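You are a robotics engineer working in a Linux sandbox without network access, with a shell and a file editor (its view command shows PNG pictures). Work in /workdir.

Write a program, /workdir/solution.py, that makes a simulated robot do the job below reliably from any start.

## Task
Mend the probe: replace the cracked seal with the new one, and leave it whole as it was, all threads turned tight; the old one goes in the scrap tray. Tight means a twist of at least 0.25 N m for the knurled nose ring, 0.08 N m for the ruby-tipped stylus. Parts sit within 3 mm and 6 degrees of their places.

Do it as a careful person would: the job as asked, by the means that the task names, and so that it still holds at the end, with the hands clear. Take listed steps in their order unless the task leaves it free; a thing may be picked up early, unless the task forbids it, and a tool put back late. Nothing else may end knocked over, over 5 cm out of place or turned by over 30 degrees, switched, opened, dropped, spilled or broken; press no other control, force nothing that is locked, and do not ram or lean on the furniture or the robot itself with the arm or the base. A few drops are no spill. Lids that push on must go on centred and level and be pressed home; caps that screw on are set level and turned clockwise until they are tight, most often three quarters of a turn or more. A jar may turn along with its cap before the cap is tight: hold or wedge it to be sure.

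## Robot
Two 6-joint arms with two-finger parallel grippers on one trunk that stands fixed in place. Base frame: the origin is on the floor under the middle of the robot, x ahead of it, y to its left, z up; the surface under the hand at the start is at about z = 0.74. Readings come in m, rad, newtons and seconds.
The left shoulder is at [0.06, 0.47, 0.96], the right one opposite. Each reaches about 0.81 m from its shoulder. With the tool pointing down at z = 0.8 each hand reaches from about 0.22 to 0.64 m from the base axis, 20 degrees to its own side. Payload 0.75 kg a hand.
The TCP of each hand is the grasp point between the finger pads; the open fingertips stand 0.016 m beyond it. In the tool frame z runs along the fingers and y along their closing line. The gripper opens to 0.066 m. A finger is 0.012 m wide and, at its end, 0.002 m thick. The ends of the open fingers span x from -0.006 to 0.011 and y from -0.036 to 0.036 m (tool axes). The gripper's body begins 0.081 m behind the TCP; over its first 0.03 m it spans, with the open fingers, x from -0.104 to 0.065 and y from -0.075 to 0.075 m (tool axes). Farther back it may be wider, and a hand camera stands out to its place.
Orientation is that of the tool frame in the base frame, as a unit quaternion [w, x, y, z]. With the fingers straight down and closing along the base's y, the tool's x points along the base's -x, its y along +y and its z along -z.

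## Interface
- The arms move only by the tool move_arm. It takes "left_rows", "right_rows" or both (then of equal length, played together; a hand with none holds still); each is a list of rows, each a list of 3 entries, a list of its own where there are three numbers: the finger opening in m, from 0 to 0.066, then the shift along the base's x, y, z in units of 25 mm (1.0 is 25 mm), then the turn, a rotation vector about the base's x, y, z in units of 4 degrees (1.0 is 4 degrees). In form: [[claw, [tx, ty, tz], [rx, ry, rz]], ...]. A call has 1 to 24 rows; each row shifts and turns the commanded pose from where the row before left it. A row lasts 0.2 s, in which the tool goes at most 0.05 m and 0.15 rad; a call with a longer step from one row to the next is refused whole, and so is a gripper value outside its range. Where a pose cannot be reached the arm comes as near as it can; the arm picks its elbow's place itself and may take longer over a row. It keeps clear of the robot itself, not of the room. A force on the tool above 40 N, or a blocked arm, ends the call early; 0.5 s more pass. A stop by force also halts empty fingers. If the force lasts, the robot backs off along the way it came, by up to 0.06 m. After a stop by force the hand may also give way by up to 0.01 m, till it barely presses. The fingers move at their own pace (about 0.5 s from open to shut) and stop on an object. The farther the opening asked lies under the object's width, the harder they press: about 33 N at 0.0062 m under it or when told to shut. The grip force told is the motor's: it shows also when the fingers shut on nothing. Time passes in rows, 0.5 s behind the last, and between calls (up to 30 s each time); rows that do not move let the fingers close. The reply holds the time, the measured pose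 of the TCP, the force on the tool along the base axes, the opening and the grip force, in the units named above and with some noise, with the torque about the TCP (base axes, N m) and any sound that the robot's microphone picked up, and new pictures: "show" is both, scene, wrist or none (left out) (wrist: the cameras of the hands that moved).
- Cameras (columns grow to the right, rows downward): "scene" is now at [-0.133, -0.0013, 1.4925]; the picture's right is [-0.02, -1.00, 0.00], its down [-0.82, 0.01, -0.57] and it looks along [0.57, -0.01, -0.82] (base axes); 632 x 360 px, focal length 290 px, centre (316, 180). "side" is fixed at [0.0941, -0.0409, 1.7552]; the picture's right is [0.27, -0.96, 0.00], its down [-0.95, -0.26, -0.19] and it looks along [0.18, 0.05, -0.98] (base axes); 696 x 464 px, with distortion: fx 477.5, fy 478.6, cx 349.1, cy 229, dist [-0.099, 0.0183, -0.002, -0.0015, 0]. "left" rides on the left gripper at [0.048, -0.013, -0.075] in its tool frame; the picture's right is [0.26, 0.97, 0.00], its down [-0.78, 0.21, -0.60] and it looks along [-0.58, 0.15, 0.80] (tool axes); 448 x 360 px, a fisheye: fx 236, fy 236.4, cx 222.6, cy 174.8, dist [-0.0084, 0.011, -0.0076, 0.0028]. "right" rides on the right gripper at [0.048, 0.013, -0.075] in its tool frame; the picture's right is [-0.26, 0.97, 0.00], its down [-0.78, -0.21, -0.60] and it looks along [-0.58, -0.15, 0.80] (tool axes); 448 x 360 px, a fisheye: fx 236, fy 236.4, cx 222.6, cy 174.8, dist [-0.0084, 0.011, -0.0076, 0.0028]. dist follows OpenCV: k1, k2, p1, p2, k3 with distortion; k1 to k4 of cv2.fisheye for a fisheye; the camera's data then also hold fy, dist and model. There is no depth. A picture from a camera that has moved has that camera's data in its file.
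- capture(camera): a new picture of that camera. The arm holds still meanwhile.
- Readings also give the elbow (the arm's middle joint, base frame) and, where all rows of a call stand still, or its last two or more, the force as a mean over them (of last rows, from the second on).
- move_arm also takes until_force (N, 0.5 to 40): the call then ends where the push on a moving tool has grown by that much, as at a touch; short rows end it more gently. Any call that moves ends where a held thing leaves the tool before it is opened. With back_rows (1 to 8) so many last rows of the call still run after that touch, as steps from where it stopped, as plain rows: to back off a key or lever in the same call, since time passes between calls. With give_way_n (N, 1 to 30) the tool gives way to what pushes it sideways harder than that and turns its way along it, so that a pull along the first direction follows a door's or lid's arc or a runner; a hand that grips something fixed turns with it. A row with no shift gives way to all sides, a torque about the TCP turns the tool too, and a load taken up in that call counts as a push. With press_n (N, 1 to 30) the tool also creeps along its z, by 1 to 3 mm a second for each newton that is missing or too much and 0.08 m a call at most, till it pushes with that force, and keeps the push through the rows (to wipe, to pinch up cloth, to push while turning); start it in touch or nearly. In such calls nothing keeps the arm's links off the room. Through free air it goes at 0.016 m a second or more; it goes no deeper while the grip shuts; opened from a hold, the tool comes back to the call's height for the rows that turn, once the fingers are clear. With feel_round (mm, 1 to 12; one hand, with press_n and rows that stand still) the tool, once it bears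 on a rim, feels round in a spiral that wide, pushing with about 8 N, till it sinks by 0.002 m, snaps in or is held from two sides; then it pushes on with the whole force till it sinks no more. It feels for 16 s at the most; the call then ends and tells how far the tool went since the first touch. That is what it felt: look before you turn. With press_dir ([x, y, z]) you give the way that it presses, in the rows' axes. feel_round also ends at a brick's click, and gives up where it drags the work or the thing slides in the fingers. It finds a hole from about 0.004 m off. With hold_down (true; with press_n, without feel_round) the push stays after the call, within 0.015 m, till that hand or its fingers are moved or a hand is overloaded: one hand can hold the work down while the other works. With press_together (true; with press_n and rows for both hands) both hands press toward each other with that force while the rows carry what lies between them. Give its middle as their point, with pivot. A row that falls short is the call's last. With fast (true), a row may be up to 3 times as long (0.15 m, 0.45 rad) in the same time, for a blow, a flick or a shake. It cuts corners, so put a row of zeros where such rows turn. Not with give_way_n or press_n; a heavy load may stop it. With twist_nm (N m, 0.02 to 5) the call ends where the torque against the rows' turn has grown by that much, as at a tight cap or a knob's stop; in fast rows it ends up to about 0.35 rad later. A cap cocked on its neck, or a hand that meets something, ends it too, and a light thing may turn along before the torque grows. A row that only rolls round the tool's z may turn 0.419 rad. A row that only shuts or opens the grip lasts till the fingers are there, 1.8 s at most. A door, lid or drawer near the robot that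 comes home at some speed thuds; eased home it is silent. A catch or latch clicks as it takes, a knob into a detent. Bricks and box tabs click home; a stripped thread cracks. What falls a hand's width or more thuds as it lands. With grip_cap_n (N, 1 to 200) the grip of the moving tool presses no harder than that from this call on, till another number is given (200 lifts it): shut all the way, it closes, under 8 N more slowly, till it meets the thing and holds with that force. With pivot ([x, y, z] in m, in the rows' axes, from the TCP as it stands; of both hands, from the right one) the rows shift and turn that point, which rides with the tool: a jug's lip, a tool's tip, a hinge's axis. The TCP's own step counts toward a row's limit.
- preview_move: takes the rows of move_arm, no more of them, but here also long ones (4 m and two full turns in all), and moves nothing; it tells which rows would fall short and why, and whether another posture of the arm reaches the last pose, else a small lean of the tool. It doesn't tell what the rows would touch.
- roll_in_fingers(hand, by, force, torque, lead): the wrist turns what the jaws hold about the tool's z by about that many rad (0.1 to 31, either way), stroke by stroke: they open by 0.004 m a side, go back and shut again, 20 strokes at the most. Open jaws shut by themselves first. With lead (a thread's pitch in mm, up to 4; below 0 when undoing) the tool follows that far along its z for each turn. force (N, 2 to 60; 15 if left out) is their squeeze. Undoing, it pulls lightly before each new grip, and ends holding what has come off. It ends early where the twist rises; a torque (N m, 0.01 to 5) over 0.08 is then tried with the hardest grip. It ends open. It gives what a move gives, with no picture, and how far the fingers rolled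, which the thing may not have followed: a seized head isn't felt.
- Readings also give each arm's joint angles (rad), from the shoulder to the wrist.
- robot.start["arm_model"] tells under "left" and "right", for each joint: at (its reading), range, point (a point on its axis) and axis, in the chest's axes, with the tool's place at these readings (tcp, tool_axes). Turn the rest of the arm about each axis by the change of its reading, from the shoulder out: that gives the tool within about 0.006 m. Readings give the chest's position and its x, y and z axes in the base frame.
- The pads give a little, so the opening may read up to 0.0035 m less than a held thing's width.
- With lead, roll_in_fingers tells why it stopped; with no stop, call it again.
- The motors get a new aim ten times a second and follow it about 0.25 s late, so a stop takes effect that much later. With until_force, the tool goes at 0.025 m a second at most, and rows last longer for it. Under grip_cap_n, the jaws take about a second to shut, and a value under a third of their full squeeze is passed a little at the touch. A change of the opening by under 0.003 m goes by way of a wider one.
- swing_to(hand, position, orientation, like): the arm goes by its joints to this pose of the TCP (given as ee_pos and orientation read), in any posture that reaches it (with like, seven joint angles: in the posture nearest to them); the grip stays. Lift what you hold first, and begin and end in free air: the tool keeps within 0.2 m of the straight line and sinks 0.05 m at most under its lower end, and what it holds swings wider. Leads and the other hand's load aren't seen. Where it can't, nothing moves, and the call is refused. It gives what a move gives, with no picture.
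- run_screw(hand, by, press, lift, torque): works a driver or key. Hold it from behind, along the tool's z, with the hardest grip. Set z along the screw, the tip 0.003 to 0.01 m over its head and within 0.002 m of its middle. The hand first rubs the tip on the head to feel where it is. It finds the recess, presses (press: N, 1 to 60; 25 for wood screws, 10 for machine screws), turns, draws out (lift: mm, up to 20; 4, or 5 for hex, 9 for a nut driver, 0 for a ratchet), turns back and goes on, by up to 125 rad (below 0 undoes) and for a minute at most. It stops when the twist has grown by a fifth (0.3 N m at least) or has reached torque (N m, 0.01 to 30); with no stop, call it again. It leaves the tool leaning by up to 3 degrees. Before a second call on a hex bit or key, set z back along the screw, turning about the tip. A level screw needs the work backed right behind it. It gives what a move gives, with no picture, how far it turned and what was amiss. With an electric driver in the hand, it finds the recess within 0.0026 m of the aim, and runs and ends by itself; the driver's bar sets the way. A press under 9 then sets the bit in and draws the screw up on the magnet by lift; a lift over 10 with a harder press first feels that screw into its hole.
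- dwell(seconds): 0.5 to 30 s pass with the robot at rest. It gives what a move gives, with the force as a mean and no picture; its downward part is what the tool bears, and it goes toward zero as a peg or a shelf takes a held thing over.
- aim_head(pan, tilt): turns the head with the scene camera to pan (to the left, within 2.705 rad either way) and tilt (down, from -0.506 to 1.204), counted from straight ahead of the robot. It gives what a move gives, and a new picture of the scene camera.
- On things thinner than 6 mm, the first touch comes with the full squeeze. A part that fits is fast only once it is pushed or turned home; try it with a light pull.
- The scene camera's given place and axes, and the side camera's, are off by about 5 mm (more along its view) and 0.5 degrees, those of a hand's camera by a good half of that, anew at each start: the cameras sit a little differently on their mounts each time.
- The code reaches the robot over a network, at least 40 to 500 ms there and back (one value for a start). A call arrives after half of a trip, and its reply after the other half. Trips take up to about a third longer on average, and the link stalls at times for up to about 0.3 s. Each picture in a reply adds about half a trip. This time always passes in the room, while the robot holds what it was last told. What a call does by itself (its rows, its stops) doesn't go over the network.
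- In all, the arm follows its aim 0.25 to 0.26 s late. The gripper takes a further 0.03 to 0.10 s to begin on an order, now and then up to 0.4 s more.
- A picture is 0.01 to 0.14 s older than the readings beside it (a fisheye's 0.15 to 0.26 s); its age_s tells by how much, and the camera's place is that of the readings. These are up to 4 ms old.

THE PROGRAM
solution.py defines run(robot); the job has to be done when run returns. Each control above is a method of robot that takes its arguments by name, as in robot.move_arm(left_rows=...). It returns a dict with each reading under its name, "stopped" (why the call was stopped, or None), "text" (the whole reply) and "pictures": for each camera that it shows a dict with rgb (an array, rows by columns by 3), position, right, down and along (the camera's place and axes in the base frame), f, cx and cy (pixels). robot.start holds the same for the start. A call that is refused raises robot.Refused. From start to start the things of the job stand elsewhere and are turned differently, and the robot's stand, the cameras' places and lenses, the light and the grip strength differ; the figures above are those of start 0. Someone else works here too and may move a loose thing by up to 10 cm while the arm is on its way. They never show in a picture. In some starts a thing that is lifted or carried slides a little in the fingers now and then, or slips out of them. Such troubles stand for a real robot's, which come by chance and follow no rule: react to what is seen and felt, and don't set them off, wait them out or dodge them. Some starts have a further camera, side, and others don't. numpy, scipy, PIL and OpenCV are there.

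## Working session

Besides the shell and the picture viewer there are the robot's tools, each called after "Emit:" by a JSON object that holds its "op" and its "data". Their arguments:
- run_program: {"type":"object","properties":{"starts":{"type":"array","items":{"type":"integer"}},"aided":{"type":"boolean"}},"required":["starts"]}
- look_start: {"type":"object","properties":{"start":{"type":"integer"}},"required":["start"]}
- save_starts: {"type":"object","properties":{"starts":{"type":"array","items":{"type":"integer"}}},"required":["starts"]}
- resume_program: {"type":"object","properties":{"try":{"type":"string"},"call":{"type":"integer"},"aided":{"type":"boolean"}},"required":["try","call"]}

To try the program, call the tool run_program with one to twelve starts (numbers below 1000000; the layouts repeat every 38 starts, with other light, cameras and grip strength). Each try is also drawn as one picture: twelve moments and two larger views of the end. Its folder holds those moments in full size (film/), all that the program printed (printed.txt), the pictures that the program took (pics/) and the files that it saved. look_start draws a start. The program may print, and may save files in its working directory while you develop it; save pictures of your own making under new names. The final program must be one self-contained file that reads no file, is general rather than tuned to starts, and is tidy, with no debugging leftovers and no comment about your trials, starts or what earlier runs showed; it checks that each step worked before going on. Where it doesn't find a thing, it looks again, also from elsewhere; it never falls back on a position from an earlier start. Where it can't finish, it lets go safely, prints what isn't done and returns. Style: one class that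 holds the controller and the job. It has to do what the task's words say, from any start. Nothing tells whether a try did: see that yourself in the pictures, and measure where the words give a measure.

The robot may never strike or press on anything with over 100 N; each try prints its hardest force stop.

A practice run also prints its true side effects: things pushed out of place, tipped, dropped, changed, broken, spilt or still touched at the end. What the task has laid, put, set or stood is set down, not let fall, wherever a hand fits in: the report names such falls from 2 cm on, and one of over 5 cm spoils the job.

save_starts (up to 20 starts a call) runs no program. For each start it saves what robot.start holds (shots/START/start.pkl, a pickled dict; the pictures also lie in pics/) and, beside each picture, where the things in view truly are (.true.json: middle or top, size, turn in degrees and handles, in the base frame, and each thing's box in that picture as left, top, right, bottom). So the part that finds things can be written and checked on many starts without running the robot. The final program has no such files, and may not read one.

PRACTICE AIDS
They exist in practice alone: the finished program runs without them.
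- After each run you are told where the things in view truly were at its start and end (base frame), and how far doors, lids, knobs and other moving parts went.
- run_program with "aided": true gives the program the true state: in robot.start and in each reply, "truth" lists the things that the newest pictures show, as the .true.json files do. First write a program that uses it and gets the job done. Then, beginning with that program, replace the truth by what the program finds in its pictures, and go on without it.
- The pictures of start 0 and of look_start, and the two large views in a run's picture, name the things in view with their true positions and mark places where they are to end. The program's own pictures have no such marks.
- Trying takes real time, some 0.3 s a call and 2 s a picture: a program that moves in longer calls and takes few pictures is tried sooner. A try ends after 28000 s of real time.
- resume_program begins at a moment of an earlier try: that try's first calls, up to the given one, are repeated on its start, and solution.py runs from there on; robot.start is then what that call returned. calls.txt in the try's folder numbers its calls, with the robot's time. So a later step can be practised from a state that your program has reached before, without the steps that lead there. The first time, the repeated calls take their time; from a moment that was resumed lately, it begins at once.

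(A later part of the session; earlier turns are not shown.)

Emit:
{"op": "run_program", "data": {"starts": [3,6,7,8,18,22,23,29], "aided": true}}

```text
start 3: the program ran to its end; ended at 100 s after 80 calls; force stops 0; side effects: none; picture: runs/005_start3/film.png
truly, at the start (base frame, m): new seal middle [0.363, 0.284, 0.745], turned 21.0 degrees; knurled nose ring middle [0.41, 0.15, 0.837], turned -90.0 degrees; ruby-tipped stylus middle [0.41, 0.15, 0.876], turned -90.0 degrees; scrap top [0.305, -0.147, 0.744], turned -116.0 degrees; scrap tray middle [0.305, -0.147, 0.754], turned -116.0 degrees
truly, at the end (base frame, m): new seal middle [0.363, 0.284, 0.745], turned 21.0 degrees; knurled nose ring middle [0.41, 0.15, 0.837], turned -90.0 degrees; ruby-tipped stylus middle [0.41, 0.15, 0.876], turned -90.0 degrees; scrap top [0.305, -0.147, 0.744], turned -116.0 degrees; leaflet middle [0.666, 0.154, 0.873], turned -102.0 degrees; scrap tray middle [0.305, -0.147, 0.754], turned -116.0 degrees
769] F [-9.7, -18.6, 6.9] T [2.07, -1.11, -0.31] t 65.9
go right cmd [0.3427 0.0307 0.935 ] err mm [  1.1332 -12.024   29.9   ] deg [  1.8902   0.7245 -30.1218] F [-10.1, -18.6, 6.1] T [1.99, -1.16, -0.32] t 67.0
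go right cmd [0.3427 0.0307 0.935 ] err mm [  1.1332 -11.924   29.7   ] deg [ 2.0019 -0.2698 27.1681] F [-9.1, -17.1, 6.3] T [1.91, -1.14, -0.27] t 68.1
go right cmd [0.3427 0.0307 0.935 ] err mm [  1.3332 -12.024   29.6   ] deg [  1.5534   1.4944 -75.9533] F [-8.4, -16.2, 8.6] T [1.95, -1.11, -0.27] t 69.2
go right cmd [0.3427 0.0307 0.935 ] err mm [  1.8332 -11.024   29.2   ] deg [  1.6673   1.4471 -76.109 ] F [3.2, 3.6, 13.9] T [1.6, -0.95, -0.25] t 71.3
go right cmd [0.3427 0.0307 0.935 ] err mm [  1.8332 -10.824   28.9   ] deg [  1.6673   1.4471 -76.109 ] F [3.4, 4.6, 14.0] T [1.67, -0.98, -0.22] t 73.4
go right cmd [ 0.3058 -0.0346  0.94  ] err mm [ -4.7972 -10.7122   4.8   ] deg [ -0.8691  -0.222  -75.0306] F [4.7, 4.3, -1.5] T [0.16, 0.04, 0.13] t 76.9
go right cmd [ 0.2763 -0.0868  0.85  ] err mm [ -6.4015 -13.1627   9.7   ] deg [ -0.4877  -0.1421 -75.0316] F [5.3, 8.7, -2.0] T [-0.12, 0.13, 0.05] t 79.1
go right cmd [ 0.2468 -0.1391  0.79  ] err mm [ -6.6059 -12.9132  12.5   ] deg [ -0.3192  -0.1864 -75.0318] F [5.6, 7.0, -4.7] T [-0.1, 0.09, 0.11] t 81.2
go right cmd [0.2144 0.0056 0.85  ] err mm [ -7.2946 -15.1653  12.6   ] deg [  0.0356  -0.896  -75.0857] F [-2.8, -9.8, 0.2] T [0.14, 0.02, 0.1] t 83.5
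go right cmd [0.2144 0.0056 0.79  ] err mm [-5.4946 -9.6653 51.9   ] deg [  0.6212  -0.7042 -75.1235] F [1.6, 1.7, 3.6] T [-0.07, 0.1, 0.1] t 84.6
go right cmd [0.2298 0.0531 0.79  ] err mm [ -6.434  -15.0218  45.7   ] deg [ -0.386   -1.495  -74.8263] F [-2.9, -9.1, 1.2] T [-0.15, 0.05, 0.13] t 86.5
go right cmd [0.2298 0.0531 0.94  ] err mm [ -6.034  -10.9218  37.8   ] deg [ -1.1926  -1.8255 -75.2884] F [-2.7, -8.3, -4.8] T [0.11, -0.04, -0.03] t 88.8
go right cmd [ 0.3547 -0.1299  0.94  ] err mm [-5.3606 -7.5105 42.3   ] deg [ -0.4084   0.3028 -75.6076] F [7.9, 9.0, 1.7] T [-0.16, 0.04, -0.14] t 91.9
go right cmd [ 0.3547 -0.1299  0.8   ] err mm [-6.3606 -9.6105 53.2   ] deg [  0.9969   0.3404 -75.6061] F [1.1, 1.7, 4.4] T [-0.12, 0.04, -0.11] t 94.2
go right cmd [ 0.3547 -0.1299  0.98  ] err mm [-6.4606 -8.3105 39.    ] deg [ -1.0858   0.5444 -75.2585] F [-2.2, -2.0, -5.2] T [0.1, -0.1, 0.07] t 96.8
go right cmd [ 0.22 -0.4   1.08] err mm [-3.2 -5.9 53.5] deg [  0.246   -1.2298 -74.4013] F [3.3, 1.3, 5.4] T [0.11, -0.04, 0.12] t 99.9

start 6: the program ran to its end; ended at 105 s after 79 calls; force stops 2, the hardest at 40 N; side effects: none; picture: runs/005_start6/film.png
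truly, at the start (base frame, m): new seal middle [0.273, 0.03, 0.745], turned -141.0 degrees; knurled nose ring middle [0.396, 0.184, 0.837], turned -45.0 degrees; ruby-tipped stylus middle [0.396, 0.184, 0.876], turned -45.0 degrees; scrap top [0.508, -0.084, 0.744], turned -81.0 degrees; leaflet middle [0.58, 0.312, 0.873], turned -39.0 degrees; scrap tray middle [0.508, -0.084, 0.754], turned -81.0 degrees
truly, at the end (base frame, m): new seal middle [0.273, 0.03, 0.745], turned -141.0 degrees; knurled nose ring middle [0.396, 0.184, 0.837], turned -44.0 degrees; ruby-tipped stylus middle [0.396, 0.184, 0.876], turned -45.0 degrees; scrap top [0.508, -0.084, 0.744], turned -81.0 degrees; leaflet middle [0.58, 0.312, 0.873], turned -39.0 degrees; scrap tray middle [0.508, -0.084, 0.754], turned -81.0 degrees
g [-0.5427  1.5488 -0.3886] F [-6.8, -14.9, -3.1] T [0.13, 0.0, -0.04] t 65.4
go right cmd [0.3228 0.0414 0.935 ] err mm [ 1.437  -1.3495  0.7   ] deg [-0.8329  1.7722 -0.483 ] F [-1.8, -2.9, 1.1] T [0.06, -0.05, -0.13] t 67.8
go right cmd [0.3228 0.0414 0.935 ] err mm [  2.137   -2.5495 -11.9   ] deg [-1.2716  1.4075 -0.0807] F [-1.2, -1.8, -4.4] T [0.11, -0.08, 0.14] t 70.9
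go right cmd [0.3228 0.0414 0.935 ] err mm [ 0.937  -2.7495  0.4   ] deg [ -1.6404   1.5086 -22.6978] F [-2.5, -3.1, 2.1] T [0.11, -0.02, -0.1] t 74.3
go right cmd [0.3228 0.0414 0.935 ] err mm [ 0.537  -2.3495  0.4   ] deg [ -1.5557   1.7229 -22.5392] F [-2.2, -2.0, 1.6] T [-0.16, -0.05, -0.1] t 76.4
go right cmd [0.3228 0.0414 0.935 ] err mm [ 0.237  -2.8495 -0.2   ] deg [ -1.7051   1.6575 -22.539 ] F [-0.9, -2.8, 1.0] T [0.11, -0.05, -0.13] t 78.5
go right cmd [ 0.2885 -0.0253  0.94  ] err mm [ 0.3104 -3.4387 -6.7   ] deg [ -0.9779   1.1592 -21.9491] F [6.2, 11.8, -0.4] T [-0.11, 0.03, 0.09] t 82.2
go right cmd [ 0.2611 -0.0786  0.85  ] err mm [-1.0708 -4.97   -3.6   ] deg [ -0.82     1.1217 -22.4191] F [3.8, 8.5, -2.4] T [-0.13, 0.03, -0.04] t 84.4
go right cmd [ 0.2337 -0.132   0.79  ] err mm [-2.3521 -7.1014  2.2   ] deg [ -0.4041   1.1046 -22.3119] F [2.5, 7.8, -4.6] T [-0.11, 0.02, -0.08] t 86.5
go right cmd [0.1956 0.0113 0.85  ] err mm [ 1.8209 -8.0674  4.7   ] deg [ -0.0401   0.108  -22.0012] F [-2.0, -9.5, -0.4] T [0.11, -0.01, 0.08] t 88.8
go right cmd [0.1956 0.0113 0.79  ] err mm [ 2.4209 -5.5674 56.5   ] deg [  0.2161   0.0803 -22.0012] F [-0.2, -5.0, 1.9] T [-0.09, 0.1, 0.08] t 90.0
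go right cmd [0.2091 0.0594 0.79  ] err mm [ 2.263  -7.7941 54.9   ] deg [ -0.2541   0.0435 -21.9903] F [-2.0, -9.8, 1.4] T [-0.1, 0.1, 0.11] t 91.9
go right cmd [0.2091 0.0594 0.94  ] err mm [ 2.763  -4.9941 53.3   ] deg [ -0.1437   0.0769 -21.8764] F [-4.6, -17.3, -5.0] T [0.12, -0.02, 0.13] t 94.2
go right cmd [ 0.3411 -0.1186  0.94  ] err mm [ 1.7381  1.6683 47.8   ] deg [ -0.7547   1.6241 -22.5775] F [6.3, 8.8, 0.9] T [-0.02, -0.03, -0.09] t 97.2
go right cmd [ 0.3411 -0.1186  0.8   ] err mm [ 0.3381 -1.1317 62.1   ] deg [  0.1762   1.0481 -22.2221] F [-0.4, 1.2, 3.0] T [-0.08, 0.03, -0.11] t 99.5
go right cmd [ 0.3411 -0.1186  0.98  ] err mm [ 0.0381 -3.1317 47.5   ] deg [ -1.3744   2.0061 -21.8078] F [-0.2, 0.0, -3.5] T [0.11, -0.06, 0.04] t 102.0
go right cmd [ 0.22 -0.4   1.08] err mm [ 2.4 -0.8 61.8] deg [  0.5761  -0.5761 -21.3164] F [3.3, 1.2, 4.7] T [0.1, -0.04, 0.13] t 105.2

start 7: the program ran to its end; ended at 109 s after 79 calls; force stops 0; side effects: none; picture: runs/005_start7/film.png
truly, at the start (base frame, m): new seal middle [0.274, -0.04, 0.745], turned 75.0 degrees; knurled nose ring middle [0.36, 0.05, 0.837], turned -90.0 degrees; ruby-tipped stylus middle [0.36, 0.05, 0.876], turned -90.0 degrees; scrap top [0.273, -0.219, 0.744], turned -127.0 degrees; scrap tray middle [0.273, -0.219, 0.754], turned -127.0 degrees; leaflet middle [0.598, -0.069, 0.873], turned -101.0 degrees
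truly, at the end (base frame, m): new seal middle [0.274, -0.04, 0.745], turned 75.0 degrees; knurled nose ring middle [0.36, 0.05, 0.837], turned -90.0 degrees; ruby-tipped stylus middle [0.36, 0.05, 0.876], turned -90.0 degrees; scrap top [0.273, -0.219, 0.744], turned -127.0 degrees; scrap tray middle [0.273, -0.219, 0.754], turned -127.0 degrees
 err mm [ 3.1596 -6.5567 -5.    ] deg [-0.0615  1.0225 -0.5854] F [-10.9, -17.8, -3.6] T [0.06, -0.07, -0.03] t 67.6
go right cmd [0.3473 0.0281 0.935 ] err mm [ 0.8596 -4.8567 -4.8   ] deg [-0.4691  1.464  -0.449 ] F [-10.7, -17.5, -3.3] T [0.05, -0.09, -0.1] t 69.8
go right cmd [0.3473 0.0281 0.935 ] err mm [  1.1596  -2.7567 -14.1   ] deg [-0.61    0.9002  0.2054] F [10.1, 16.8, 2.6] T [-0.11, 0.04, 0.1] t 72.7
go right cmd [0.3473 0.0281 0.935 ] err mm [ -0.8404  -1.0567 -13.    ] deg [-1.6438  2.3053 -0.1924] F [-0.6, -0.8, -2.5] T [0.15, 0.03, -0.04] t 77.1
go right cmd [0.3473 0.0281 0.935 ] err mm [ -0.7404  -0.6567 -12.9   ] deg [-1.5823  2.155   0.0634] F [3.5, 6.1, 0.2] T [-0.13, -0.02, -0.14] t 79.0
go right cmd [0.3473 0.0281 0.935 ] err mm [ -0.1404  -0.5567 -11.1   ] deg [-1.3265  2.1721  0.0634] F [5.0, 7.4, 0.5] T [-0.04, 0.06, 0.0] t 81.0
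go right cmd [ 0.3099 -0.0369  0.94  ] err mm [  0.9388  -1.0928 -11.7   ] deg [-0.7448  1.2896  0.4945] F [8.0, 12.9, 0.2] T [-0.14, 0.02, 0.12] t 84.5
go right cmd [ 0.2799 -0.0889  0.85  ] err mm [-1.3779 -5.3217 -8.5   ] deg [-0.5887  1.2485  0.1397] F [6.0, 9.5, -3.0] T [-0.12, 0.04, 0.13] t 86.5
go right cmd [ 0.2499 -0.1408  0.79  ] err mm [-1.0945 -4.5505 -4.    ] deg [-0.2754  1.1642 -0.0169] F [5.4, 7.0, -3.3] T [-0.1, 0.06, 0.1] t 88.5
go right cmd [0.2188 0.0041 0.85  ] err mm [-1.8384 -5.1995 -1.3   ] deg [-0.6015  0.1366  0.0458] F [-3.4, -11.3, 1.7] T [0.12, 0.04, 0.07] t 91.0
go right cmd [0.2188 0.0041 0.79  ] err mm [3.0616 1.4005 8.3   ] deg [ 1.144  -0.6307 -0.1805] F [1.6, 1.0, 8.5] T [0.17, 0.33, 0.05] t 92.8
go right cmd [0.2347 0.0515 0.79  ] err mm [ 0.9778 -5.0095 -2.3   ] deg [-0.9181 -0.2236  0.1174] F [-3.9, -14.3, 1.3] T [0.09, 0.01, 0.12] t 94.7
go right cmd [0.2347 0.0515 0.94  ] err mm [  0.5778  -6.8095 -18.8   ] deg [-2.4039  0.3582 -0.1118] F [1.3, -2.9, -5.5] T [0.09, -0.02, 0.07] t 96.9
go right cmd [ 0.3578 -0.1327  0.94  ] err mm [-1.0306 -1.538  -8.8   ] deg [-0.4746  1.9476 -0.292 ] F [8.8, 9.7, -0.2] T [-0.04, 0.12, -0.14] t 100.8
go right cmd [ 0.3578 -0.1327  0.8   ] err mm [-0.1306 -1.338   4.3   ] deg [ 0.5725  0.888  -0.1299] F [1.2, 1.8, 3.1] T [-0.09, 0.05, 0.0] t 103.0
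go right cmd [ 0.3578 -0.1327  0.98  ] err mm [ -0.9306  -2.438  -13.3   ] deg [-1.0394  2.356   0.0321] F [0.3, -1.3, -5.3] T [0.12, -0.02, 0.05] t 105.4
go right cmd [ 0.22 -0.4   1.08] err mm [-0.4  0.9  4.6] deg [ 0.4584 -0.3438  0.6875] F [3.0, 3.2, 4.4] T [0.06, -0.07, 0.14] t 108.5

start 8: the program ran to its end; ended at 137 s after 80 calls; force stops 0; side effects: none; picture: runs/005_start8/film.png
truly, at the start (base frame, m): new seal middle [0.296, 0.02, 0.745], turned -169.0 degrees; knurled nose ring middle [0.41, -0.05, 0.837], turned -90.0 degrees; ruby-tipped stylus middle [0.41, -0.05, 0.876], turned -90.0 degrees; scrap top [0.328, -0.256, 0.744], turned -70.0 degrees; scrap tray middle [0.328, -0.256, 0.754], turned -70.0 degrees; leaflet middle [0.625, 0.02, 0.873], turned -82.0 degrees
truly, at the end (base frame, m): new seal middle [0.296, 0.02, 0.745], turned -169.0 degrees; knurled nose ring middle [0.41, -0.05, 0.837], turned -90.0 degrees; ruby-tipped stylus middle [0.41, -0.05, 0.876], turned -90.0 degrees; scrap top [0.328, -0.256, 0.744], turned -70.0 degrees; scrap tray middle [0.328, -0.256, 0.754], turned -70.0 degrees
ght cmd [ 0.41  -0.05   0.935] err mm [ -1.   -2.4 -15.4] deg [-0.6251  1.6047  0.22  ] F [12.9, 15.8, 0.8] T [-0.12, 0.0, 0.13] t 79.6
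go right cmd [ 0.41  -0.05   0.935] err mm [  0.4  -3.9 -14.9] deg [-0.7177  0.7756 -0.0011] F [13.0, 14.4, 0.7] T [-0.03, 0.07, 0.13] t 83.0
go right cmd [ 0.41  -0.05   0.935] err mm [ -1.   -4.8 -11.6] deg [-1.7295  0.2872  0.0045] F [-4.7, -6.3, -3.9] T [0.1, 0.01, 0.1] t 86.5
go right cmd [ 0.41  -0.05   0.935] err mm [-3.7 -1.8 -3.8] deg [-0.8355  1.8606 -0.4734] F [-3.2, -2.6, 0.3] T [-0.03, -0.04, -0.1] t 94.2
go right cmd [ 0.41  -0.05   0.935] err mm [-3.4 -2.  -4. ] deg [-0.8355  1.8607 -0.2173] F [-4.1, -3.2, -0.2] T [0.03, 0.03, -0.1] t 96.9
go right cmd [ 0.41  -0.05   0.935] err mm [-3.  -2.2 -4.2] deg [-0.8895  1.7608 -0.2708] F [-2.8, -2.6, 0.3] T [0.04, 0.05, -0.08] t 99.5
go right cmd [ 0.3652 -0.1038  0.94  ] err mm [ -3.5871  -1.1245 -10.    ] deg [-0.4728  1.5496  0.4761] F [8.3, 10.9, -0.4] T [-0.03, 0.16, 0.1] t 103.8
go right cmd [ 0.3417 -0.132   0.85  ] err mm [-4.0811 -1.8174 -3.8   ] deg [-0.0224  1.1285  0.1163] F [3.8, 6.7, -1.2] T [-0.09, 0.06, -0.02] t 106.4
go right cmd [ 0.3033 -0.1781  0.79  ] err mm [-7.0701 -3.1241 -4.2   ] deg [-0.2233  1.2874 -0.1399] F [5.0, 6.7, -4.6] T [-0.12, 0.04, -0.06] t 109.1
go right cmd [ 0.2974 -0.03    0.85  ] err mm [-3.0007 -7.5465 -0.8   ] deg [-0.5708  0.0504 -0.0035] F [-5.9, -10.1, 1.1] T [0.08, -0.07, 0.13] t 112.9
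go right cmd [ 0.2974 -0.03    0.79  ] err mm [ 1.2993  1.9535 17.1   ] deg [ 1.269  -1.2625 -1.2692] F [-7.0, -5.6, 18.0] T [0.5, -2.48, -0.96] t 115.4
go right cmd [0.3211 0.0141 0.79  ] err mm [-7.3407  0.0488 14.    ] deg [ 0.1614 -1.7373  0.0378] F [-10.8, -12.7, 15.2] T [-0.33, -2.0, -0.72] t 118.2
go right cmd [0.3211 0.0141 0.94  ] err mm [ -2.8407  -2.0512 -17.8   ] deg [-2.2485  0.1237 -0.1065] F [-2.1, -1.4, -4.5] T [0.09, -0.16, -0.16] t 121.0
go right cmd [ 0.411  -0.1884  0.94  ] err mm [-2.8204 -1.0753 -7.2   ] deg [-0.4939  2.105  -0.5844] F [9.3, 8.4, -0.6] T [-0.08, 0.09, -0.1] t 126.5
go right cmd [ 0.411  -0.1884  0.8   ] err mm [-4.0204 -2.3753  1.9   ] deg [ 0.4019  0.8929 -0.5844] F [0.6, 1.2, 3.9] T [-0.12, 0.07, -0.09] t 129.3
go right cmd [ 0.411  -0.1884  0.98  ] err mm [ -5.1204  -3.9753 -12.2   ] deg [-0.7391  2.6711 -0.0982] F [-1.3, -0.2, -5.3] T [0.12, -0.04, -0.08] t 132.4
go right cmd [ 0.22 -0.4   1.08] err mm [-0.5  0.7  4.3] deg [ 0.4584 -0.4584  0.2292] F [2.2, 1.7, 4.1] T [0.1, -0.02, 0.11] t 136.4

start 18: the program ran to its end; ended at 129 s after 80 calls; force stops 0; side effects: none; picture: runs/005_start18/film.png
truly, at the start (base frame, m): new seal middle [0.337, 0.151, 0.745], turned -86.0 degrees; knurled nose ring middle [0.36, -0.05, 0.837], turned -90.0 degrees; ruby-tipped stylus middle [0.36, -0.05, 0.876], turned -90.0 degrees; scrap top [0.294, -0.284, 0.744], turned -88.0 degrees; scrap tray middle [0.294, -0.284, 0.754], turned -88.0 degrees; leaflet middle [0.547, -0.094, 0.873], turned -88.0 degrees
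truly, at the end (base frame, m): new seal middle [0.337, 0.151, 0.745], turned -86.0 degrees; knurled nose ring middle [0.36, -0.05, 0.837], turned -90.0 degrees; ruby-tipped stylus middle [0.36, -0.05, 0.876], turned -90.0 degrees; scrap top [0.294, -0.284, 0.744], turned -88.0 degrees; scrap tray middle [0.294, -0.284, 0.754], turned -88.0 degrees
 -0.09] t 70.2
go right cmd [ 0.36  -0.05   0.935] err mm [ -0.4  -1.1 -10.9] deg [-0.4284  1.5836  0.3076] F [9.0, 11.3, 0.4] T [-0.18, 0.0, 0.11] t 74.6
go right cmd [ 0.36  -0.05   0.935] err mm [  0.5  -3.  -11.4] deg [-0.8602  0.7395  0.2069] F [7.9, 12.0, -0.7] T [-0.08, 0.1, 0.12] t 77.8
go right cmd [ 0.36  -0.05   0.935] err mm [ 0.6 -4.  -9.6] deg [-1.5936  0.2946  0.1236] F [3.4, 3.3, -1.0] T [-0.05, 0.14, 0.06] t 81.0
go right cmd [ 0.36  -0.05   0.935] err mm [-1.6 -1.7 -1.2] deg [-1.161   1.8246 -0.2826] F [-4.8, -4.3, 0.6] T [-0.02, 0.1, -0.04] t 88.3
go right cmd [ 0.36  -0.05   0.935] err mm [-1.7 -2.  -1.5] deg [-1.2644  1.874  -0.2825] F [-6.7, -11.1, -1.8] T [0.08, -0.15, -0.01] t 90.7
go right cmd [ 0.36  -0.05   0.935] err mm [-0.7 -0.3 -1.8] deg [-0.9001  1.573  -0.2826] F [3.8, 5.7, 2.1] T [-0.07, 0.05, -0.03] t 93.1
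go right cmd [ 0.3193 -0.107   0.94  ] err mm [-1.1133 -0.2387 -6.2   ] deg [-0.7343  1.4269  0.4621] F [6.9, 9.2, -0.2] T [0.01, -0.09, 0.14] t 97.1
go right cmd [ 0.3157 -0.112   0.85  ] err mm [-2.2448 -1.4427  5.3   ] deg [0.2998 0.67   0.2058] F [-0.7, 1.0, 3.6] T [-0.1, 0.05, 0.03] t 99.5
go right cmd [ 0.2809 -0.1608  0.79  ] err mm [-4.2705 -4.7187 -1.6   ] deg [-0.5794  1.3763  0.1532] F [4.1, 6.7, -4.8] T [-0.15, 0.05, -0.01] t 101.9
go right cmd [ 0.264  -0.0135  0.85  ] err mm [-0.7941 -5.8936  0.5   ] deg [-0.646  -0.3472 -0.0326] F [-3.4, -10.6, 0.9] T [0.13, -0.01, 0.09] t 105.9
go right cmd [ 0.264  -0.0135  0.79  ] err mm [ 2.9059  0.0064 13.3   ] deg [ 0.6739 -1.4052 -0.3914] F [-1.6, -1.4, 11.9] T [-0.13, -1.04, -0.36] t 108.1
go right cmd [0.2844 0.0321 0.79  ] err mm [ 9.3065 -9.5429  9.8   ] deg [-0.8412 -1.6325 -1.4013] F [-7.0, -18.2, 12.7] T [0.24, -1.12, -0.57] t 110.7
go right cmd [0.2844 0.0321 0.94  ] err mm [  0.2065  -4.2429 -15.8   ] deg [-2.5581 -0.1286 -0.273 ] F [0.7, -0.4, -4.6] T [0.13, -0.14, -0.05] t 113.3
go right cmd [ 0.3891 -0.1631  0.94  ] err mm [-0.7922  0.0826 -5.9   ] deg [-0.7878  2.3514  0.2048] F [7.1, 8.1, -0.2] T [-0.07, -0.06, -0.08] t 119.3
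go right cmd [ 0.3891 -0.1631  0.8   ] err mm [-2.3922 -1.2174  4.8   ] deg [0.0886 1.2369 0.2048] F [0.3, 0.9, 3.5] T [-0.15, 0.03, -0.03] t 121.9
go right cmd [ 0.3891 -0.1631  0.98  ] err mm [ -2.8922  -1.8174 -10.2   ] deg [-1.0093  2.8123  0.5262] F [0.6, 0.2, -4.6] T [0.12, -0.07, 0.05] t 124.7
go right cmd [ 0.22 -0.4   1.08] err mm [1.5 0.5 6.2] deg [ 0.6875 -0.3438  0.4584] F [4.6, 1.3, 3.4] T [0.09, -0.1, 0.07] t 128.8

start 22: the program ran to its end; ended at 117 s after 86 calls; force stops 0; side effects: none; picture: runs/005_start22/film.png
truly, at the start (base frame, m): new seal middle [0.26, 0.105, 0.745], turned -29.0 degrees; knurled nose ring middle [0.36, 0.0, 0.837], turned -90.0 degrees; ruby-tipped stylus middle [0.36, 0.0, 0.876], turned -90.0 degrees; scrap top [0.275, -0.133, 0.744], turned -107.0 degrees; scrap tray middle [0.275, -0.133, 0.754], turned -107.0 degrees; leaflet middle [0.611, -0.084, 0.873], turned -86.0 degrees
truly, at the end (base frame, m): new seal middle [0.26, 0.105, 0.745], turned -29.0 degrees; knurled nose ring middle [0.36, 0.0, 0.837], turned -90.0 degrees; ruby-tipped stylus middle [0.36, 0.0, 0.876], turned -90.0 degrees; scrap top [0.275, -0.133, 0.744], turned -107.0 degrees; scrap tray middle [0.275, -0.133, 0.754], turned -107.0 degrees
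3.3] T [-0.02, 0.11, -0.1] t 69.6
go right cmd [0.36  0.    0.935] err mm [  0.9  -3.8 -14.1] deg [-0.8359  1.7636 -0.0644] F [4.2, 5.9, -1.7] T [0.06, -0.11, 0.08] t 73.5
go right cmd [0.36  0.    0.935] err mm [  1.5  -3.4 -14. ] deg [-0.7648  0.7281  0.3207] F [11.7, 17.8, 1.3] T [-0.04, 0.13, 0.12] t 76.1
go right cmd [0.36  0.    0.935] err mm [ 1.2 -3.4 -9.4] deg [-1.154  -0.2441  0.0346] F [5.2, 8.8, 0.1] T [-0.01, 0.09, 0.07] t 78.8
go right cmd [0.36  0.    0.935] err mm [-1.8 -2.9 -2.3] deg [-1.3238  2.096  -0.6042] F [-9.6, -13.5, -3.9] T [0.06, -0.02, -0.12] t 85.5
go right cmd [0.36  0.    0.935] err mm [-1.4 -2.5 -1.9] deg [-1.4289  2.1433 -0.2436] F [-10.3, -15.9, -3.6] T [0.03, -0.1, -0.11] t 87.3
go right cmd [0.36  0.    0.935] err mm [-0.9 -1.7 -5.8] deg [-1.3243  2.0966 -0.2436] F [4.9, 9.5, 2.2] T [0.0, 0.09, 0.01] t 89.2
go right cmd [ 0.3223 -0.059   0.94  ] err mm [-0.9375 -1.5954 -7.2   ] deg [-0.5244  1.6717  0.5479] F [7.5, 11.9, -0.7] T [-0.15, 0.0, 0.11] t 92.5
go right cmd [ 0.2967 -0.0991  0.85  ] err mm [-2.2356 -2.9858 -4.1   ] deg [-0.4696  1.5723 -0.0644] F [5.2, 10.1, -3.4] T [-0.08, -0.02, -0.05] t 94.4
go right cmd [ 0.2645 -0.1497  0.79  ] err mm [-2.7535 -4.8104  1.6   ] deg [-0.2135  1.582  -0.0644] F [4.1, 8.3, -4.6] T [-0.13, 0.0, -0.03] t 96.3
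go right cmd [ 0.2399 -0.0035  0.85  ] err mm [-3.2239 -7.5055 -0.6   ] deg [-0.2241 -0.347  -0.1774] F [-2.9, -8.8, 0.7] T [-0.11, -0.04, 0.09] t 99.1
go right cmd [ 0.2399 -0.0035  0.79  ] err mm [-1.3239 -2.9055  6.2   ] deg [ 0.5828 -0.6791 -0.1774] F [-0.6, 1.6, 2.6] T [-0.1, -0.06, -0.05] t 100.8
go right cmd [0.2579 0.0432 0.79  ] err mm [-3.7163 -7.3561 -1.5   ] deg [-0.4733 -0.6053  0.3189] F [-5.1, -13.4, 2.6] T [0.11, -0.01, 0.03] t 102.9
go right cmd [0.2579 0.0432 0.94  ] err mm [ -3.1163  -6.1561 -18.    ] deg [-2.0232 -0.1746  0.0716] F [-0.5, 0.2, -4.5] T [0.09, 0.02, 0.01] t 105.0
go right cmd [ 0.3726 -0.1463  0.94  ] err mm [ 0.352   1.7471 -5.4   ] deg [-0.5904  2.4074 -0.3194] F [8.2, 10.1, -0.2] T [0.02, -0.08, -0.09] t 109.5
go right cmd [ 0.3726 -0.1463  0.8   ] err mm [-1.048  -1.2529  7.    ] deg [ 0.2609  1.471  -0.1575] F [0.5, 0.7, 3.5] T [-0.12, 0.0, -0.05] t 111.5
go right cmd [ 0.3726 -0.1463  0.98  ] err mm [-3.348  -2.7529 -9.8   ] deg [-1.1045  3.0353  0.0889] F [-1.0, 0.3, -4.7] T [0.14, -0.02, 0.09] t 113.8
go right cmd [ 0.22 -0.4   1.08] err mm [1.4 3.6 9. ] deg [ 0.9167 -0.2292  0.5729] F [4.2, 2.8, 4.5] T [0.08, -0.05, 0.15] t 117.1

start 23: the program ran to its end; ended at 109 s after 81 calls; force stops 0; side effects: none; picture: runs/005_start23/film.png
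truly, at the start (base frame, m): new seal middle [0.317, -0.017, 0.745], turned 38.0 degrees; knurled nose ring middle [0.41, -0.1, 0.837], turned -90.0 degrees; ruby-tipped stylus middle [0.41, -0.1, 0.876], turned -90.0 degrees; scrap top [0.367, -0.237, 0.744], turned -116.0 degrees; scrap tray middle [0.367, -0.237, 0.754], turned -116.0 degrees
truly, at the end (base frame, m): new seal middle [0.317, -0.017, 0.745], turned 38.0 degrees; knurled nose ring middle [0.41, -0.1, 0.837], turned -90.0 degrees; ruby-tipped stylus middle [0.41, -0.1, 0.876], turned -90.0 degrees; scrap top [0.367, -0.237, 0.744], turned -116.0 degrees; scrap tray middle [0.367, -0.237, 0.754], turned -116.0 degrees
2, -0.11] t 58.1
go right cmd [ 0.41  -0.1    0.935] err mm [ -1.   -3.4 -11.5] deg [-0.3187  1.6093  0.4379] F [11.2, 10.6, 0.4] T [-0.12, 0.08, 0.1] t 62.0
go right cmd [ 0.41  -0.1    0.935] err mm [  0.1  -4.1 -11.3] deg [-0.5797  1.0275 -0.067 ] F [6.5, 6.3, -0.5] T [0.06, 0.01, 0.1] t 64.8
go right cmd [ 0.41  -0.1    0.935] err mm [ -0.8  -5.6 -12. ] deg [-1.6755  0.4473  0.1597] F [3.4, 2.7, -2.0] T [0.0, 0.04, 0.07] t 67.4
go right cmd [ 0.41  -0.1    0.935] err mm [-4.9 -2.3 -3.5] deg [-0.9198  2.0986 -0.409 ] F [-9.8, -8.2, -1.7] T [0.08, 0.0, -0.11] t 74.1
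go right cmd [ 0.41  -0.1    0.935] err mm [-4.6 -2.1 -3.3] deg [-0.9198  2.0986 -0.409 ] F [-10.0, -10.0, -1.5] T [0.11, -0.05, -0.1] t 76.0
go right cmd [ 0.41  -0.1    0.935] err mm [-4.4 -2.1 -3.3] deg [-0.9198  2.0986 -0.409 ] F [-6.6, -7.6, -1.2] T [0.08, -0.03, -0.06] t 77.9
go right cmd [ 0.3619 -0.1509  0.94  ] err mm [-1.996  -0.4472 -6.4   ] deg [-0.2281  1.3994  0.3328] F [8.6, 7.7, -0.3] T [-0.11, 0.03, 0.1] t 81.4
go right cmd [ 0.3619 -0.1509  0.85  ] err mm [-1.996  -0.8472  4.    ] deg [ 0.7511  0.5729 -0.0736] F [0.5, 2.0, 3.2] T [-0.13, 0.04, -0.07] t 83.4
go right cmd [ 0.3211 -0.1939  0.79  ] err mm [-4.1359 -4.058  -2.8   ] deg [-0.0322  1.2334 -0.0736] F [5.3, 7.5, -3.3] T [-0.13, 0.07, -0.06] t 85.3
go right cmd [ 0.3246 -0.0457  0.85  ] err mm [-2.6873 -6.7565 -2.6   ] deg [-0.9297 -0.326  -0.3155] F [-4.9, -10.3, -0.1] T [0.14, 0.03, 0.08] t 88.8
go right cmd [ 0.3246 -0.0457  0.79  ] err mm [-0.9873 -2.2565  4.    ] deg [-0.0679 -1.0546  0.0145] F [1.8, 2.1, 4.0] T [-0.17, -0.08, 0.09] t 90.5
go right cmd [ 0.351  -0.0033  0.79  ] err mm [-5.246  -5.4821 -2.9   ] deg [-1.5047 -0.3384  0.5728] F [-8.0, -12.5, 1.4] T [0.1, 0.03, 0.06] t 92.6
go right cmd [ 0.351  -0.0033  0.94  ] err mm [ -4.546   -3.5821 -17.9   ] deg [-2.9034  0.4472  0.3167] F [-0.8, -1.4, -5.6] T [0.11, -0.05, -0.06] t 94.7
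go right cmd [ 0.428 -0.211  0.94 ] err mm [-3.1229  2.1422 -7.2   ] deg [-0.5313  2.5579 -0.2973] F [5.0, 4.5, -1.0] T [-0.01, -0.07, -0.08] t 101.0
go right cmd [ 0.428 -0.211  0.8  ] err mm [-3.0229  0.8422  4.2   ] deg [ 0.232   1.1574 -0.2102] F [1.2, 1.5, 3.9] T [-0.1, 0.02, -0.04] t 103.1
go right cmd [ 0.428 -0.211  0.98 ] err mm [ -5.8229   0.1422 -11.5   ] deg [-0.9809  3.0913  0.2745] F [-1.5, 0.2, -5.4] T [0.16, -0.06, 0.06] t 105.3
go right cmd [ 0.22 -0.4   1.08] err mm [-0.7  2.3  5.1] deg [ 0.5729 -0.3438  0.6875] F [3.7, 3.4, 4.5] T [0.08, -0.08, 0.09] t 108.8

start 29: the program ran to its end; ended at 86 s after 79 calls; force stops 3, the hardest at 46 N; side effects: none; picture: runs/005_start29/film.png
truly, at the start (base frame, m): new seal middle [0.359, 0.275, 0.745], turned 35.0 degrees; knurled nose ring middle [0.325, 0.184, 0.837], turned -45.0 degrees; ruby-tipped stylus middle [0.325, 0.184, 0.876], turned -45.0 degrees; scrap top [0.438, -0.105, 0.744], turned -15.0 degrees; scrap tray middle [0.438, -0.105, 0.754], turned -15.0 degrees; leaflet middle [0.494, 0.365, 0.873], turned -41.0 degrees
truly, at the end (base frame, m): new seal middle [0.359, 0.275, 0.745], turned 35.0 degrees; knurled nose ring middle [0.325, 0.184, 0.837], turned -45.0 degrees; ruby-tipped stylus middle [0.325, 0.184, 0.876], turned -45.0 degrees; scrap top [0.438, -0.105, 0.744], turned -15.0 degrees; scrap tray middle [0.438, -0.105, 0.754], turned -15.0 degrees; leaflet middle [0.494, 0.365, 0.873], turned -41.0 degrees
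-1.1545   1.1687 -71.7998] F [-0.5, 2.7, 3.3] T [0.07, -0.31, -0.25] t 67.6
go right cmd [0.2759 0.0629 0.935 ] err mm [-1.3359 -4.3134  4.3   ] deg [ -0.9597   1.3611 -71.7997] F [2.8, 8.5, 6.0] T [0.02, -0.29, -0.29] t 69.4
STOP stopped in row 8 (right hand): the force on the tool passed its limit at 40 N (the readings are from after the stop) (hand on the other arm); the commanded pose is now the measured one
go right cmd [ 0.2478 -0.0066  0.94  ] err mm [-26.9703  41.097   -3.4   ] deg [  0.5766   0.8092 -34.4771] F [-5.0, -14.3, -3.6] T [0.04, 0.02, -0.08] t 71.7
STOP stopped in row 5 (right hand): the force on the tool passed its limit at 42 N (the readings are from after the stop) (hand on the other arm); the commanded pose is now the measured one
go right cmd [ 0.2252 -0.0622  0.85  ] err mm [-25.3379  80.3054  56.1   ] deg [  8.7789  -0.7927 -27.9999] F [-3.2, -10.6, -2.4] T [-0.01, 0.1, 0.08] t 73.1
go right cmd [ 0.2027 -0.1178  0.79  ] err mm [-19.0054  84.6137  63.4   ] deg [  9.9995  -0.9472 -28.0914] F [0.7, 0.9, 2.6] T [0.08, -0.08, 0.16] t 75.0
go right cmd [0.152  0.0215 0.85  ] err mm [-22.4635  80.93    57.2   ] deg [  7.6663  -5.1924 -28.1543] F [-1.4, -16.8, -2.2] T [0.1, 0.04, 0.14] t 77.0
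go right cmd [0.152  0.0215 0.79  ] err mm [-21.9635  82.23    61.7   ] deg [  8.3536  -5.0429 -28.1475] F [-0.2, 8.6, 5.9] T [-0.33, 0.03, 0.04] t 78.7
go right cmd [0.1612 0.0706 0.79  ] err mm [-24.3598  76.083   61.8   ] deg [  7.428   -6.2974 -27.137 ] F [-1.7, -7.4, 5.5] T [-0.06, 0.09, 0.05] t 80.1
go right cmd [0.1612 0.0706 0.94  ] err mm [-24.6598  72.783  -88.1   ] deg [  6.4298  -6.6052 -27.3802] F [-2.1, -1.4, -0.2] T [0.15, 0.05, 0.01] t 80.9
go right cmd [ 0.3085 -0.0948  0.94  ] err mm [-81.4822 139.1246 -90.2   ] deg [  8.37     0.4209 -48.3852] F [3.9, 13.7, -2.1] T [-0.13, 0.01, -0.09] t 82.8
go right cmd [ 0.3085 -0.0948  0.8   ] err mm [-81.0822 140.6246  -1.    ] deg [  9.9701   0.6248 -48.1667] F [0.1, 1.3, 4.3] T [-0.11, 0.03, -0.05] t 83.8
go right cmd [ 0.3085 -0.0948  0.98  ] err mm [ -81.8822  135.5246 -134.4   ] deg [  7.8657   0.2688 -48.3951] F [0.3, 0.1, -5.6] T [0.08, -0.09, -0.07] t 84.9
STOP stopped in row 4 (right hand): the force on the tool passed its limit at 46 N (the readings are from after the stop) (hand on the other arm); the commanded pose is now the measured one
go right cmd [ 0.22 -0.4   1.08] err mm [ -27.2  413.3 -216.5] deg [ 6.045  -6.7425 32.5501] F [-2.7, -9.3, 0.4] T [-0.15, -0.05, 0.06] t 86.2
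```

```bash
cd /workdir; grep -v right runs/005_start29/printed.txt | cut -c1-170 | sed -n '1,14p'; grep -B1 -A1 STOP runs/005_start6/printed.txt | cut -c1-200; python3 -c "
import pickle
L=pickle.load(open('runs/005_start29/log.pkl','rb'))
for t,h,r in L[2:14]:
    print(t,h,r[h+'_joint angles'],[l[:150] for l in r['text'].split('\n') if not l.startswith(('left_','right_','chest','head','t:'))])
"
```

```text
go left cmd [0.22 0.4  1.08] err mm [1.9 0.1 1.4] deg [-0.4584 -0.1146  0.2292] F [3.8, -2.4, 3.4] T [0.11, 0.11, 0.09] t 1.8
go left cmd [0.325 0.184 0.98 ] err mm [-4.6  4.   0.6] deg [-0.0073  1.1288  0.5145] F [-5.1, 6.8, -2.0] T [0.08, 0.11, 0.06] t 8.2
go left cmd [0.325 0.184 0.935] err mm [-1.2  1.2  4.2] deg [-0.5383  0.4851  0.4093] F [1.3, -0.1, 3.8] T [0.09, 0.09, 0.04] t 9.8
go left cmd [0.325 0.184 0.935] err mm [0.1 2.2 1.5] deg [-0.3464 -0.2251  0.0856] F [0.3, -0.3, 1.1] T [-0.12, -0.08, -0.07] t 12.5
go left cmd [0.325 0.184 0.935] err mm [-1.7  3.4  1.3] deg [ 0.6408 -0.3566  0.0267] F [-2.6, 4.4, 0.3] T [-0.1, -0.02, -0.07] t 15.2
go left cmd [0.325 0.184 0.935] err mm [-4.1  0.6  0.3] deg [-0.4335  0.4395  0.2586] F [-1.9, 1.6, 1.1] T [-0.07, -0.02, 0.1] t 19.0
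go left cmd [0.325 0.184 0.935] err mm [-5.   3.2 -1.2] deg [0.4497 1.6899 0.1024] F [-1.7, 2.1, 0.6] T [0.04, 0.12, 0.05] t 21.7
go left cmd [0.325 0.184 0.935] err mm [-3.7  3.8 -1.2] deg [1.1265 1.892  0.5851] F [-2.9, 3.1, -0.6] T [0.07, 0.09, 0.08] t 24.4
go left cmd [0.325 0.184 0.935] err mm [-3.9  2.  -1.3] deg [ 0.6304  1.9259 -0.5908] F [-1.5, 1.5, 0.0] T [0.01, -0.12, -0.09] t 26.4
go left cmd [0.325 0.184 0.935] err mm [-3.5  1.7 -1.3] deg [ 0.5303  1.8699 -0.3349] F [-0.6, 1.7, 0.5] T [0.07, 0.11, -0.06] t 28.3
go left cmd [0.325 0.184 0.935] err mm [-4.   2.9 -0.9] deg [ 0.8311  2.0391 -0.2793] F [-4.5, 6.2, -1.0] T [-0.1, -0.06, -0.06] t 30.4
go left cmd [0.2774 0.2353 0.94  ] err mm [-1.6235  1.3533 -0.6   ] deg [ 0.006   0.8727 -0.1024] F [5.8, -4.6, -0.1] T [0.09, 0.05, -0.1] t 33.8
go left cmd [0.2774 0.2353 0.85  ] err mm [-0.8235  1.7533  5.3   ] deg [-0.7808  0.216   0.4093] F [0.2, -1.0, 3.1] T [0.1, 0.01, 0.01] t 35.7
go left cmd [0.2774 0.2353 0.79  ] err mm [-0.7235  1.7533  5.2   ] deg [-0.7811  0.2161  0.5145] F [-0.6, 0.0, 4.0] T [0.1, 0.05, 0.06] t 37.4
go left cmd [0.3427 0.2294 0.79  ] err mm [-0.1956 -1.1722  7.7   ] deg [-0.7644 -0.0852  0.0167] F [1.6, -0.5, 3.4] T [0.1, 0.03, -0.05] t 40.8
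STOP stopped in row 12 (left hand): the force on the tool passed its limit at 40 N (the readings are from after the stop); the commanded pose is now the measured one
go left cmd [0.3688 0.0767 0.85  ] err mm [-20.9701  83.6696 -38.2   ] deg [  2.7826   4.4441 -36.7844] F [3.8, -5.5, -1.2] T [-0.04, -0.06, -0.03] t 44.1
STOP stopped in row 4 (left hand): the force on the tool passed its limit at 40 N (the readings are from after the stop); the commanded pose is now the measured one
go left cmd [0.3688 0.0767 0.79  ] err mm [-16.6701  68.2696   1.8   ] deg [  0.953    0.8668 -36.8448] F [-0.7, -1.4, 2.4] T [0.19, -0.37, 0.03] t 45.8
probe left [0.819, 0.12, 0.0, 1.688, 0.014, 1.347, 0.0] ["left joints allow a turn about the tool's z of: [2.967, -2.967]"]
probe left [0.817, 0.164, 0.0, 1.773, 0.014, 1.204, -0.005] ["left joints allow a turn about the tool's z of: [2.967, -2.967]"]
probe left [0.82, 0.164, 0.0, 1.782, 0.002, 1.19, 0.796] ["left joints allow a turn about the tool's z of: [3.84, -2.269]"]
probe left [0.827, 0.166, 0.0, 1.782, -0.012, 1.199, 1.607] ["left joints allow a turn about the tool's z of: [4.538, -1.396]"]
probe left [0.826, 0.166, 0.0, 1.784, 0.012, 1.194, 0.0] ["left joints allow a turn about the tool's z of: [2.967, -2.967]"]
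probe left [0.819, 0.175, 0.0, 1.777, 0.017, 1.216, -0.81] ["left joints allow a turn about the tool's z of: [2.094, -3.84]"]
probe left [0.819, 0.183, 0.0, 1.766, 0.01, 1.229, -1.6] ["left joints allow a turn about the tool's z of: [1.396, -4.538]"]
fing left [0.819, 0.183, 0.0, 1.766, 0.017, 1.225, -1.323] ["left joints allow a turn about the tool's z of: [1.745, -4.363]"]
fing left [0.819, 0.183, 0.0, 1.766, 0.017, 1.222, -1.318] ["left joints allow a turn about the tool's z of: [1.745, -4.363]"]
fing left [0.819, 0.183, 0.0, 1.765, 0.016, 1.23, -1.316] ["left joints allow a turn about the tool's z of: [1.745, -4.363]"]
probe left [0.817, -0.044, 0.0, 2.037, 0.014, 1.159, -0.016] ["left joints allow a turn about the tool's z of: [2.967, -2.967]"]
probe left [0.815, 0.105, 0.0, 2.182, 0.016, 0.848, -0.014] ["left joints allow a turn about the tool's z of: [2.967, -2.967]"]
```

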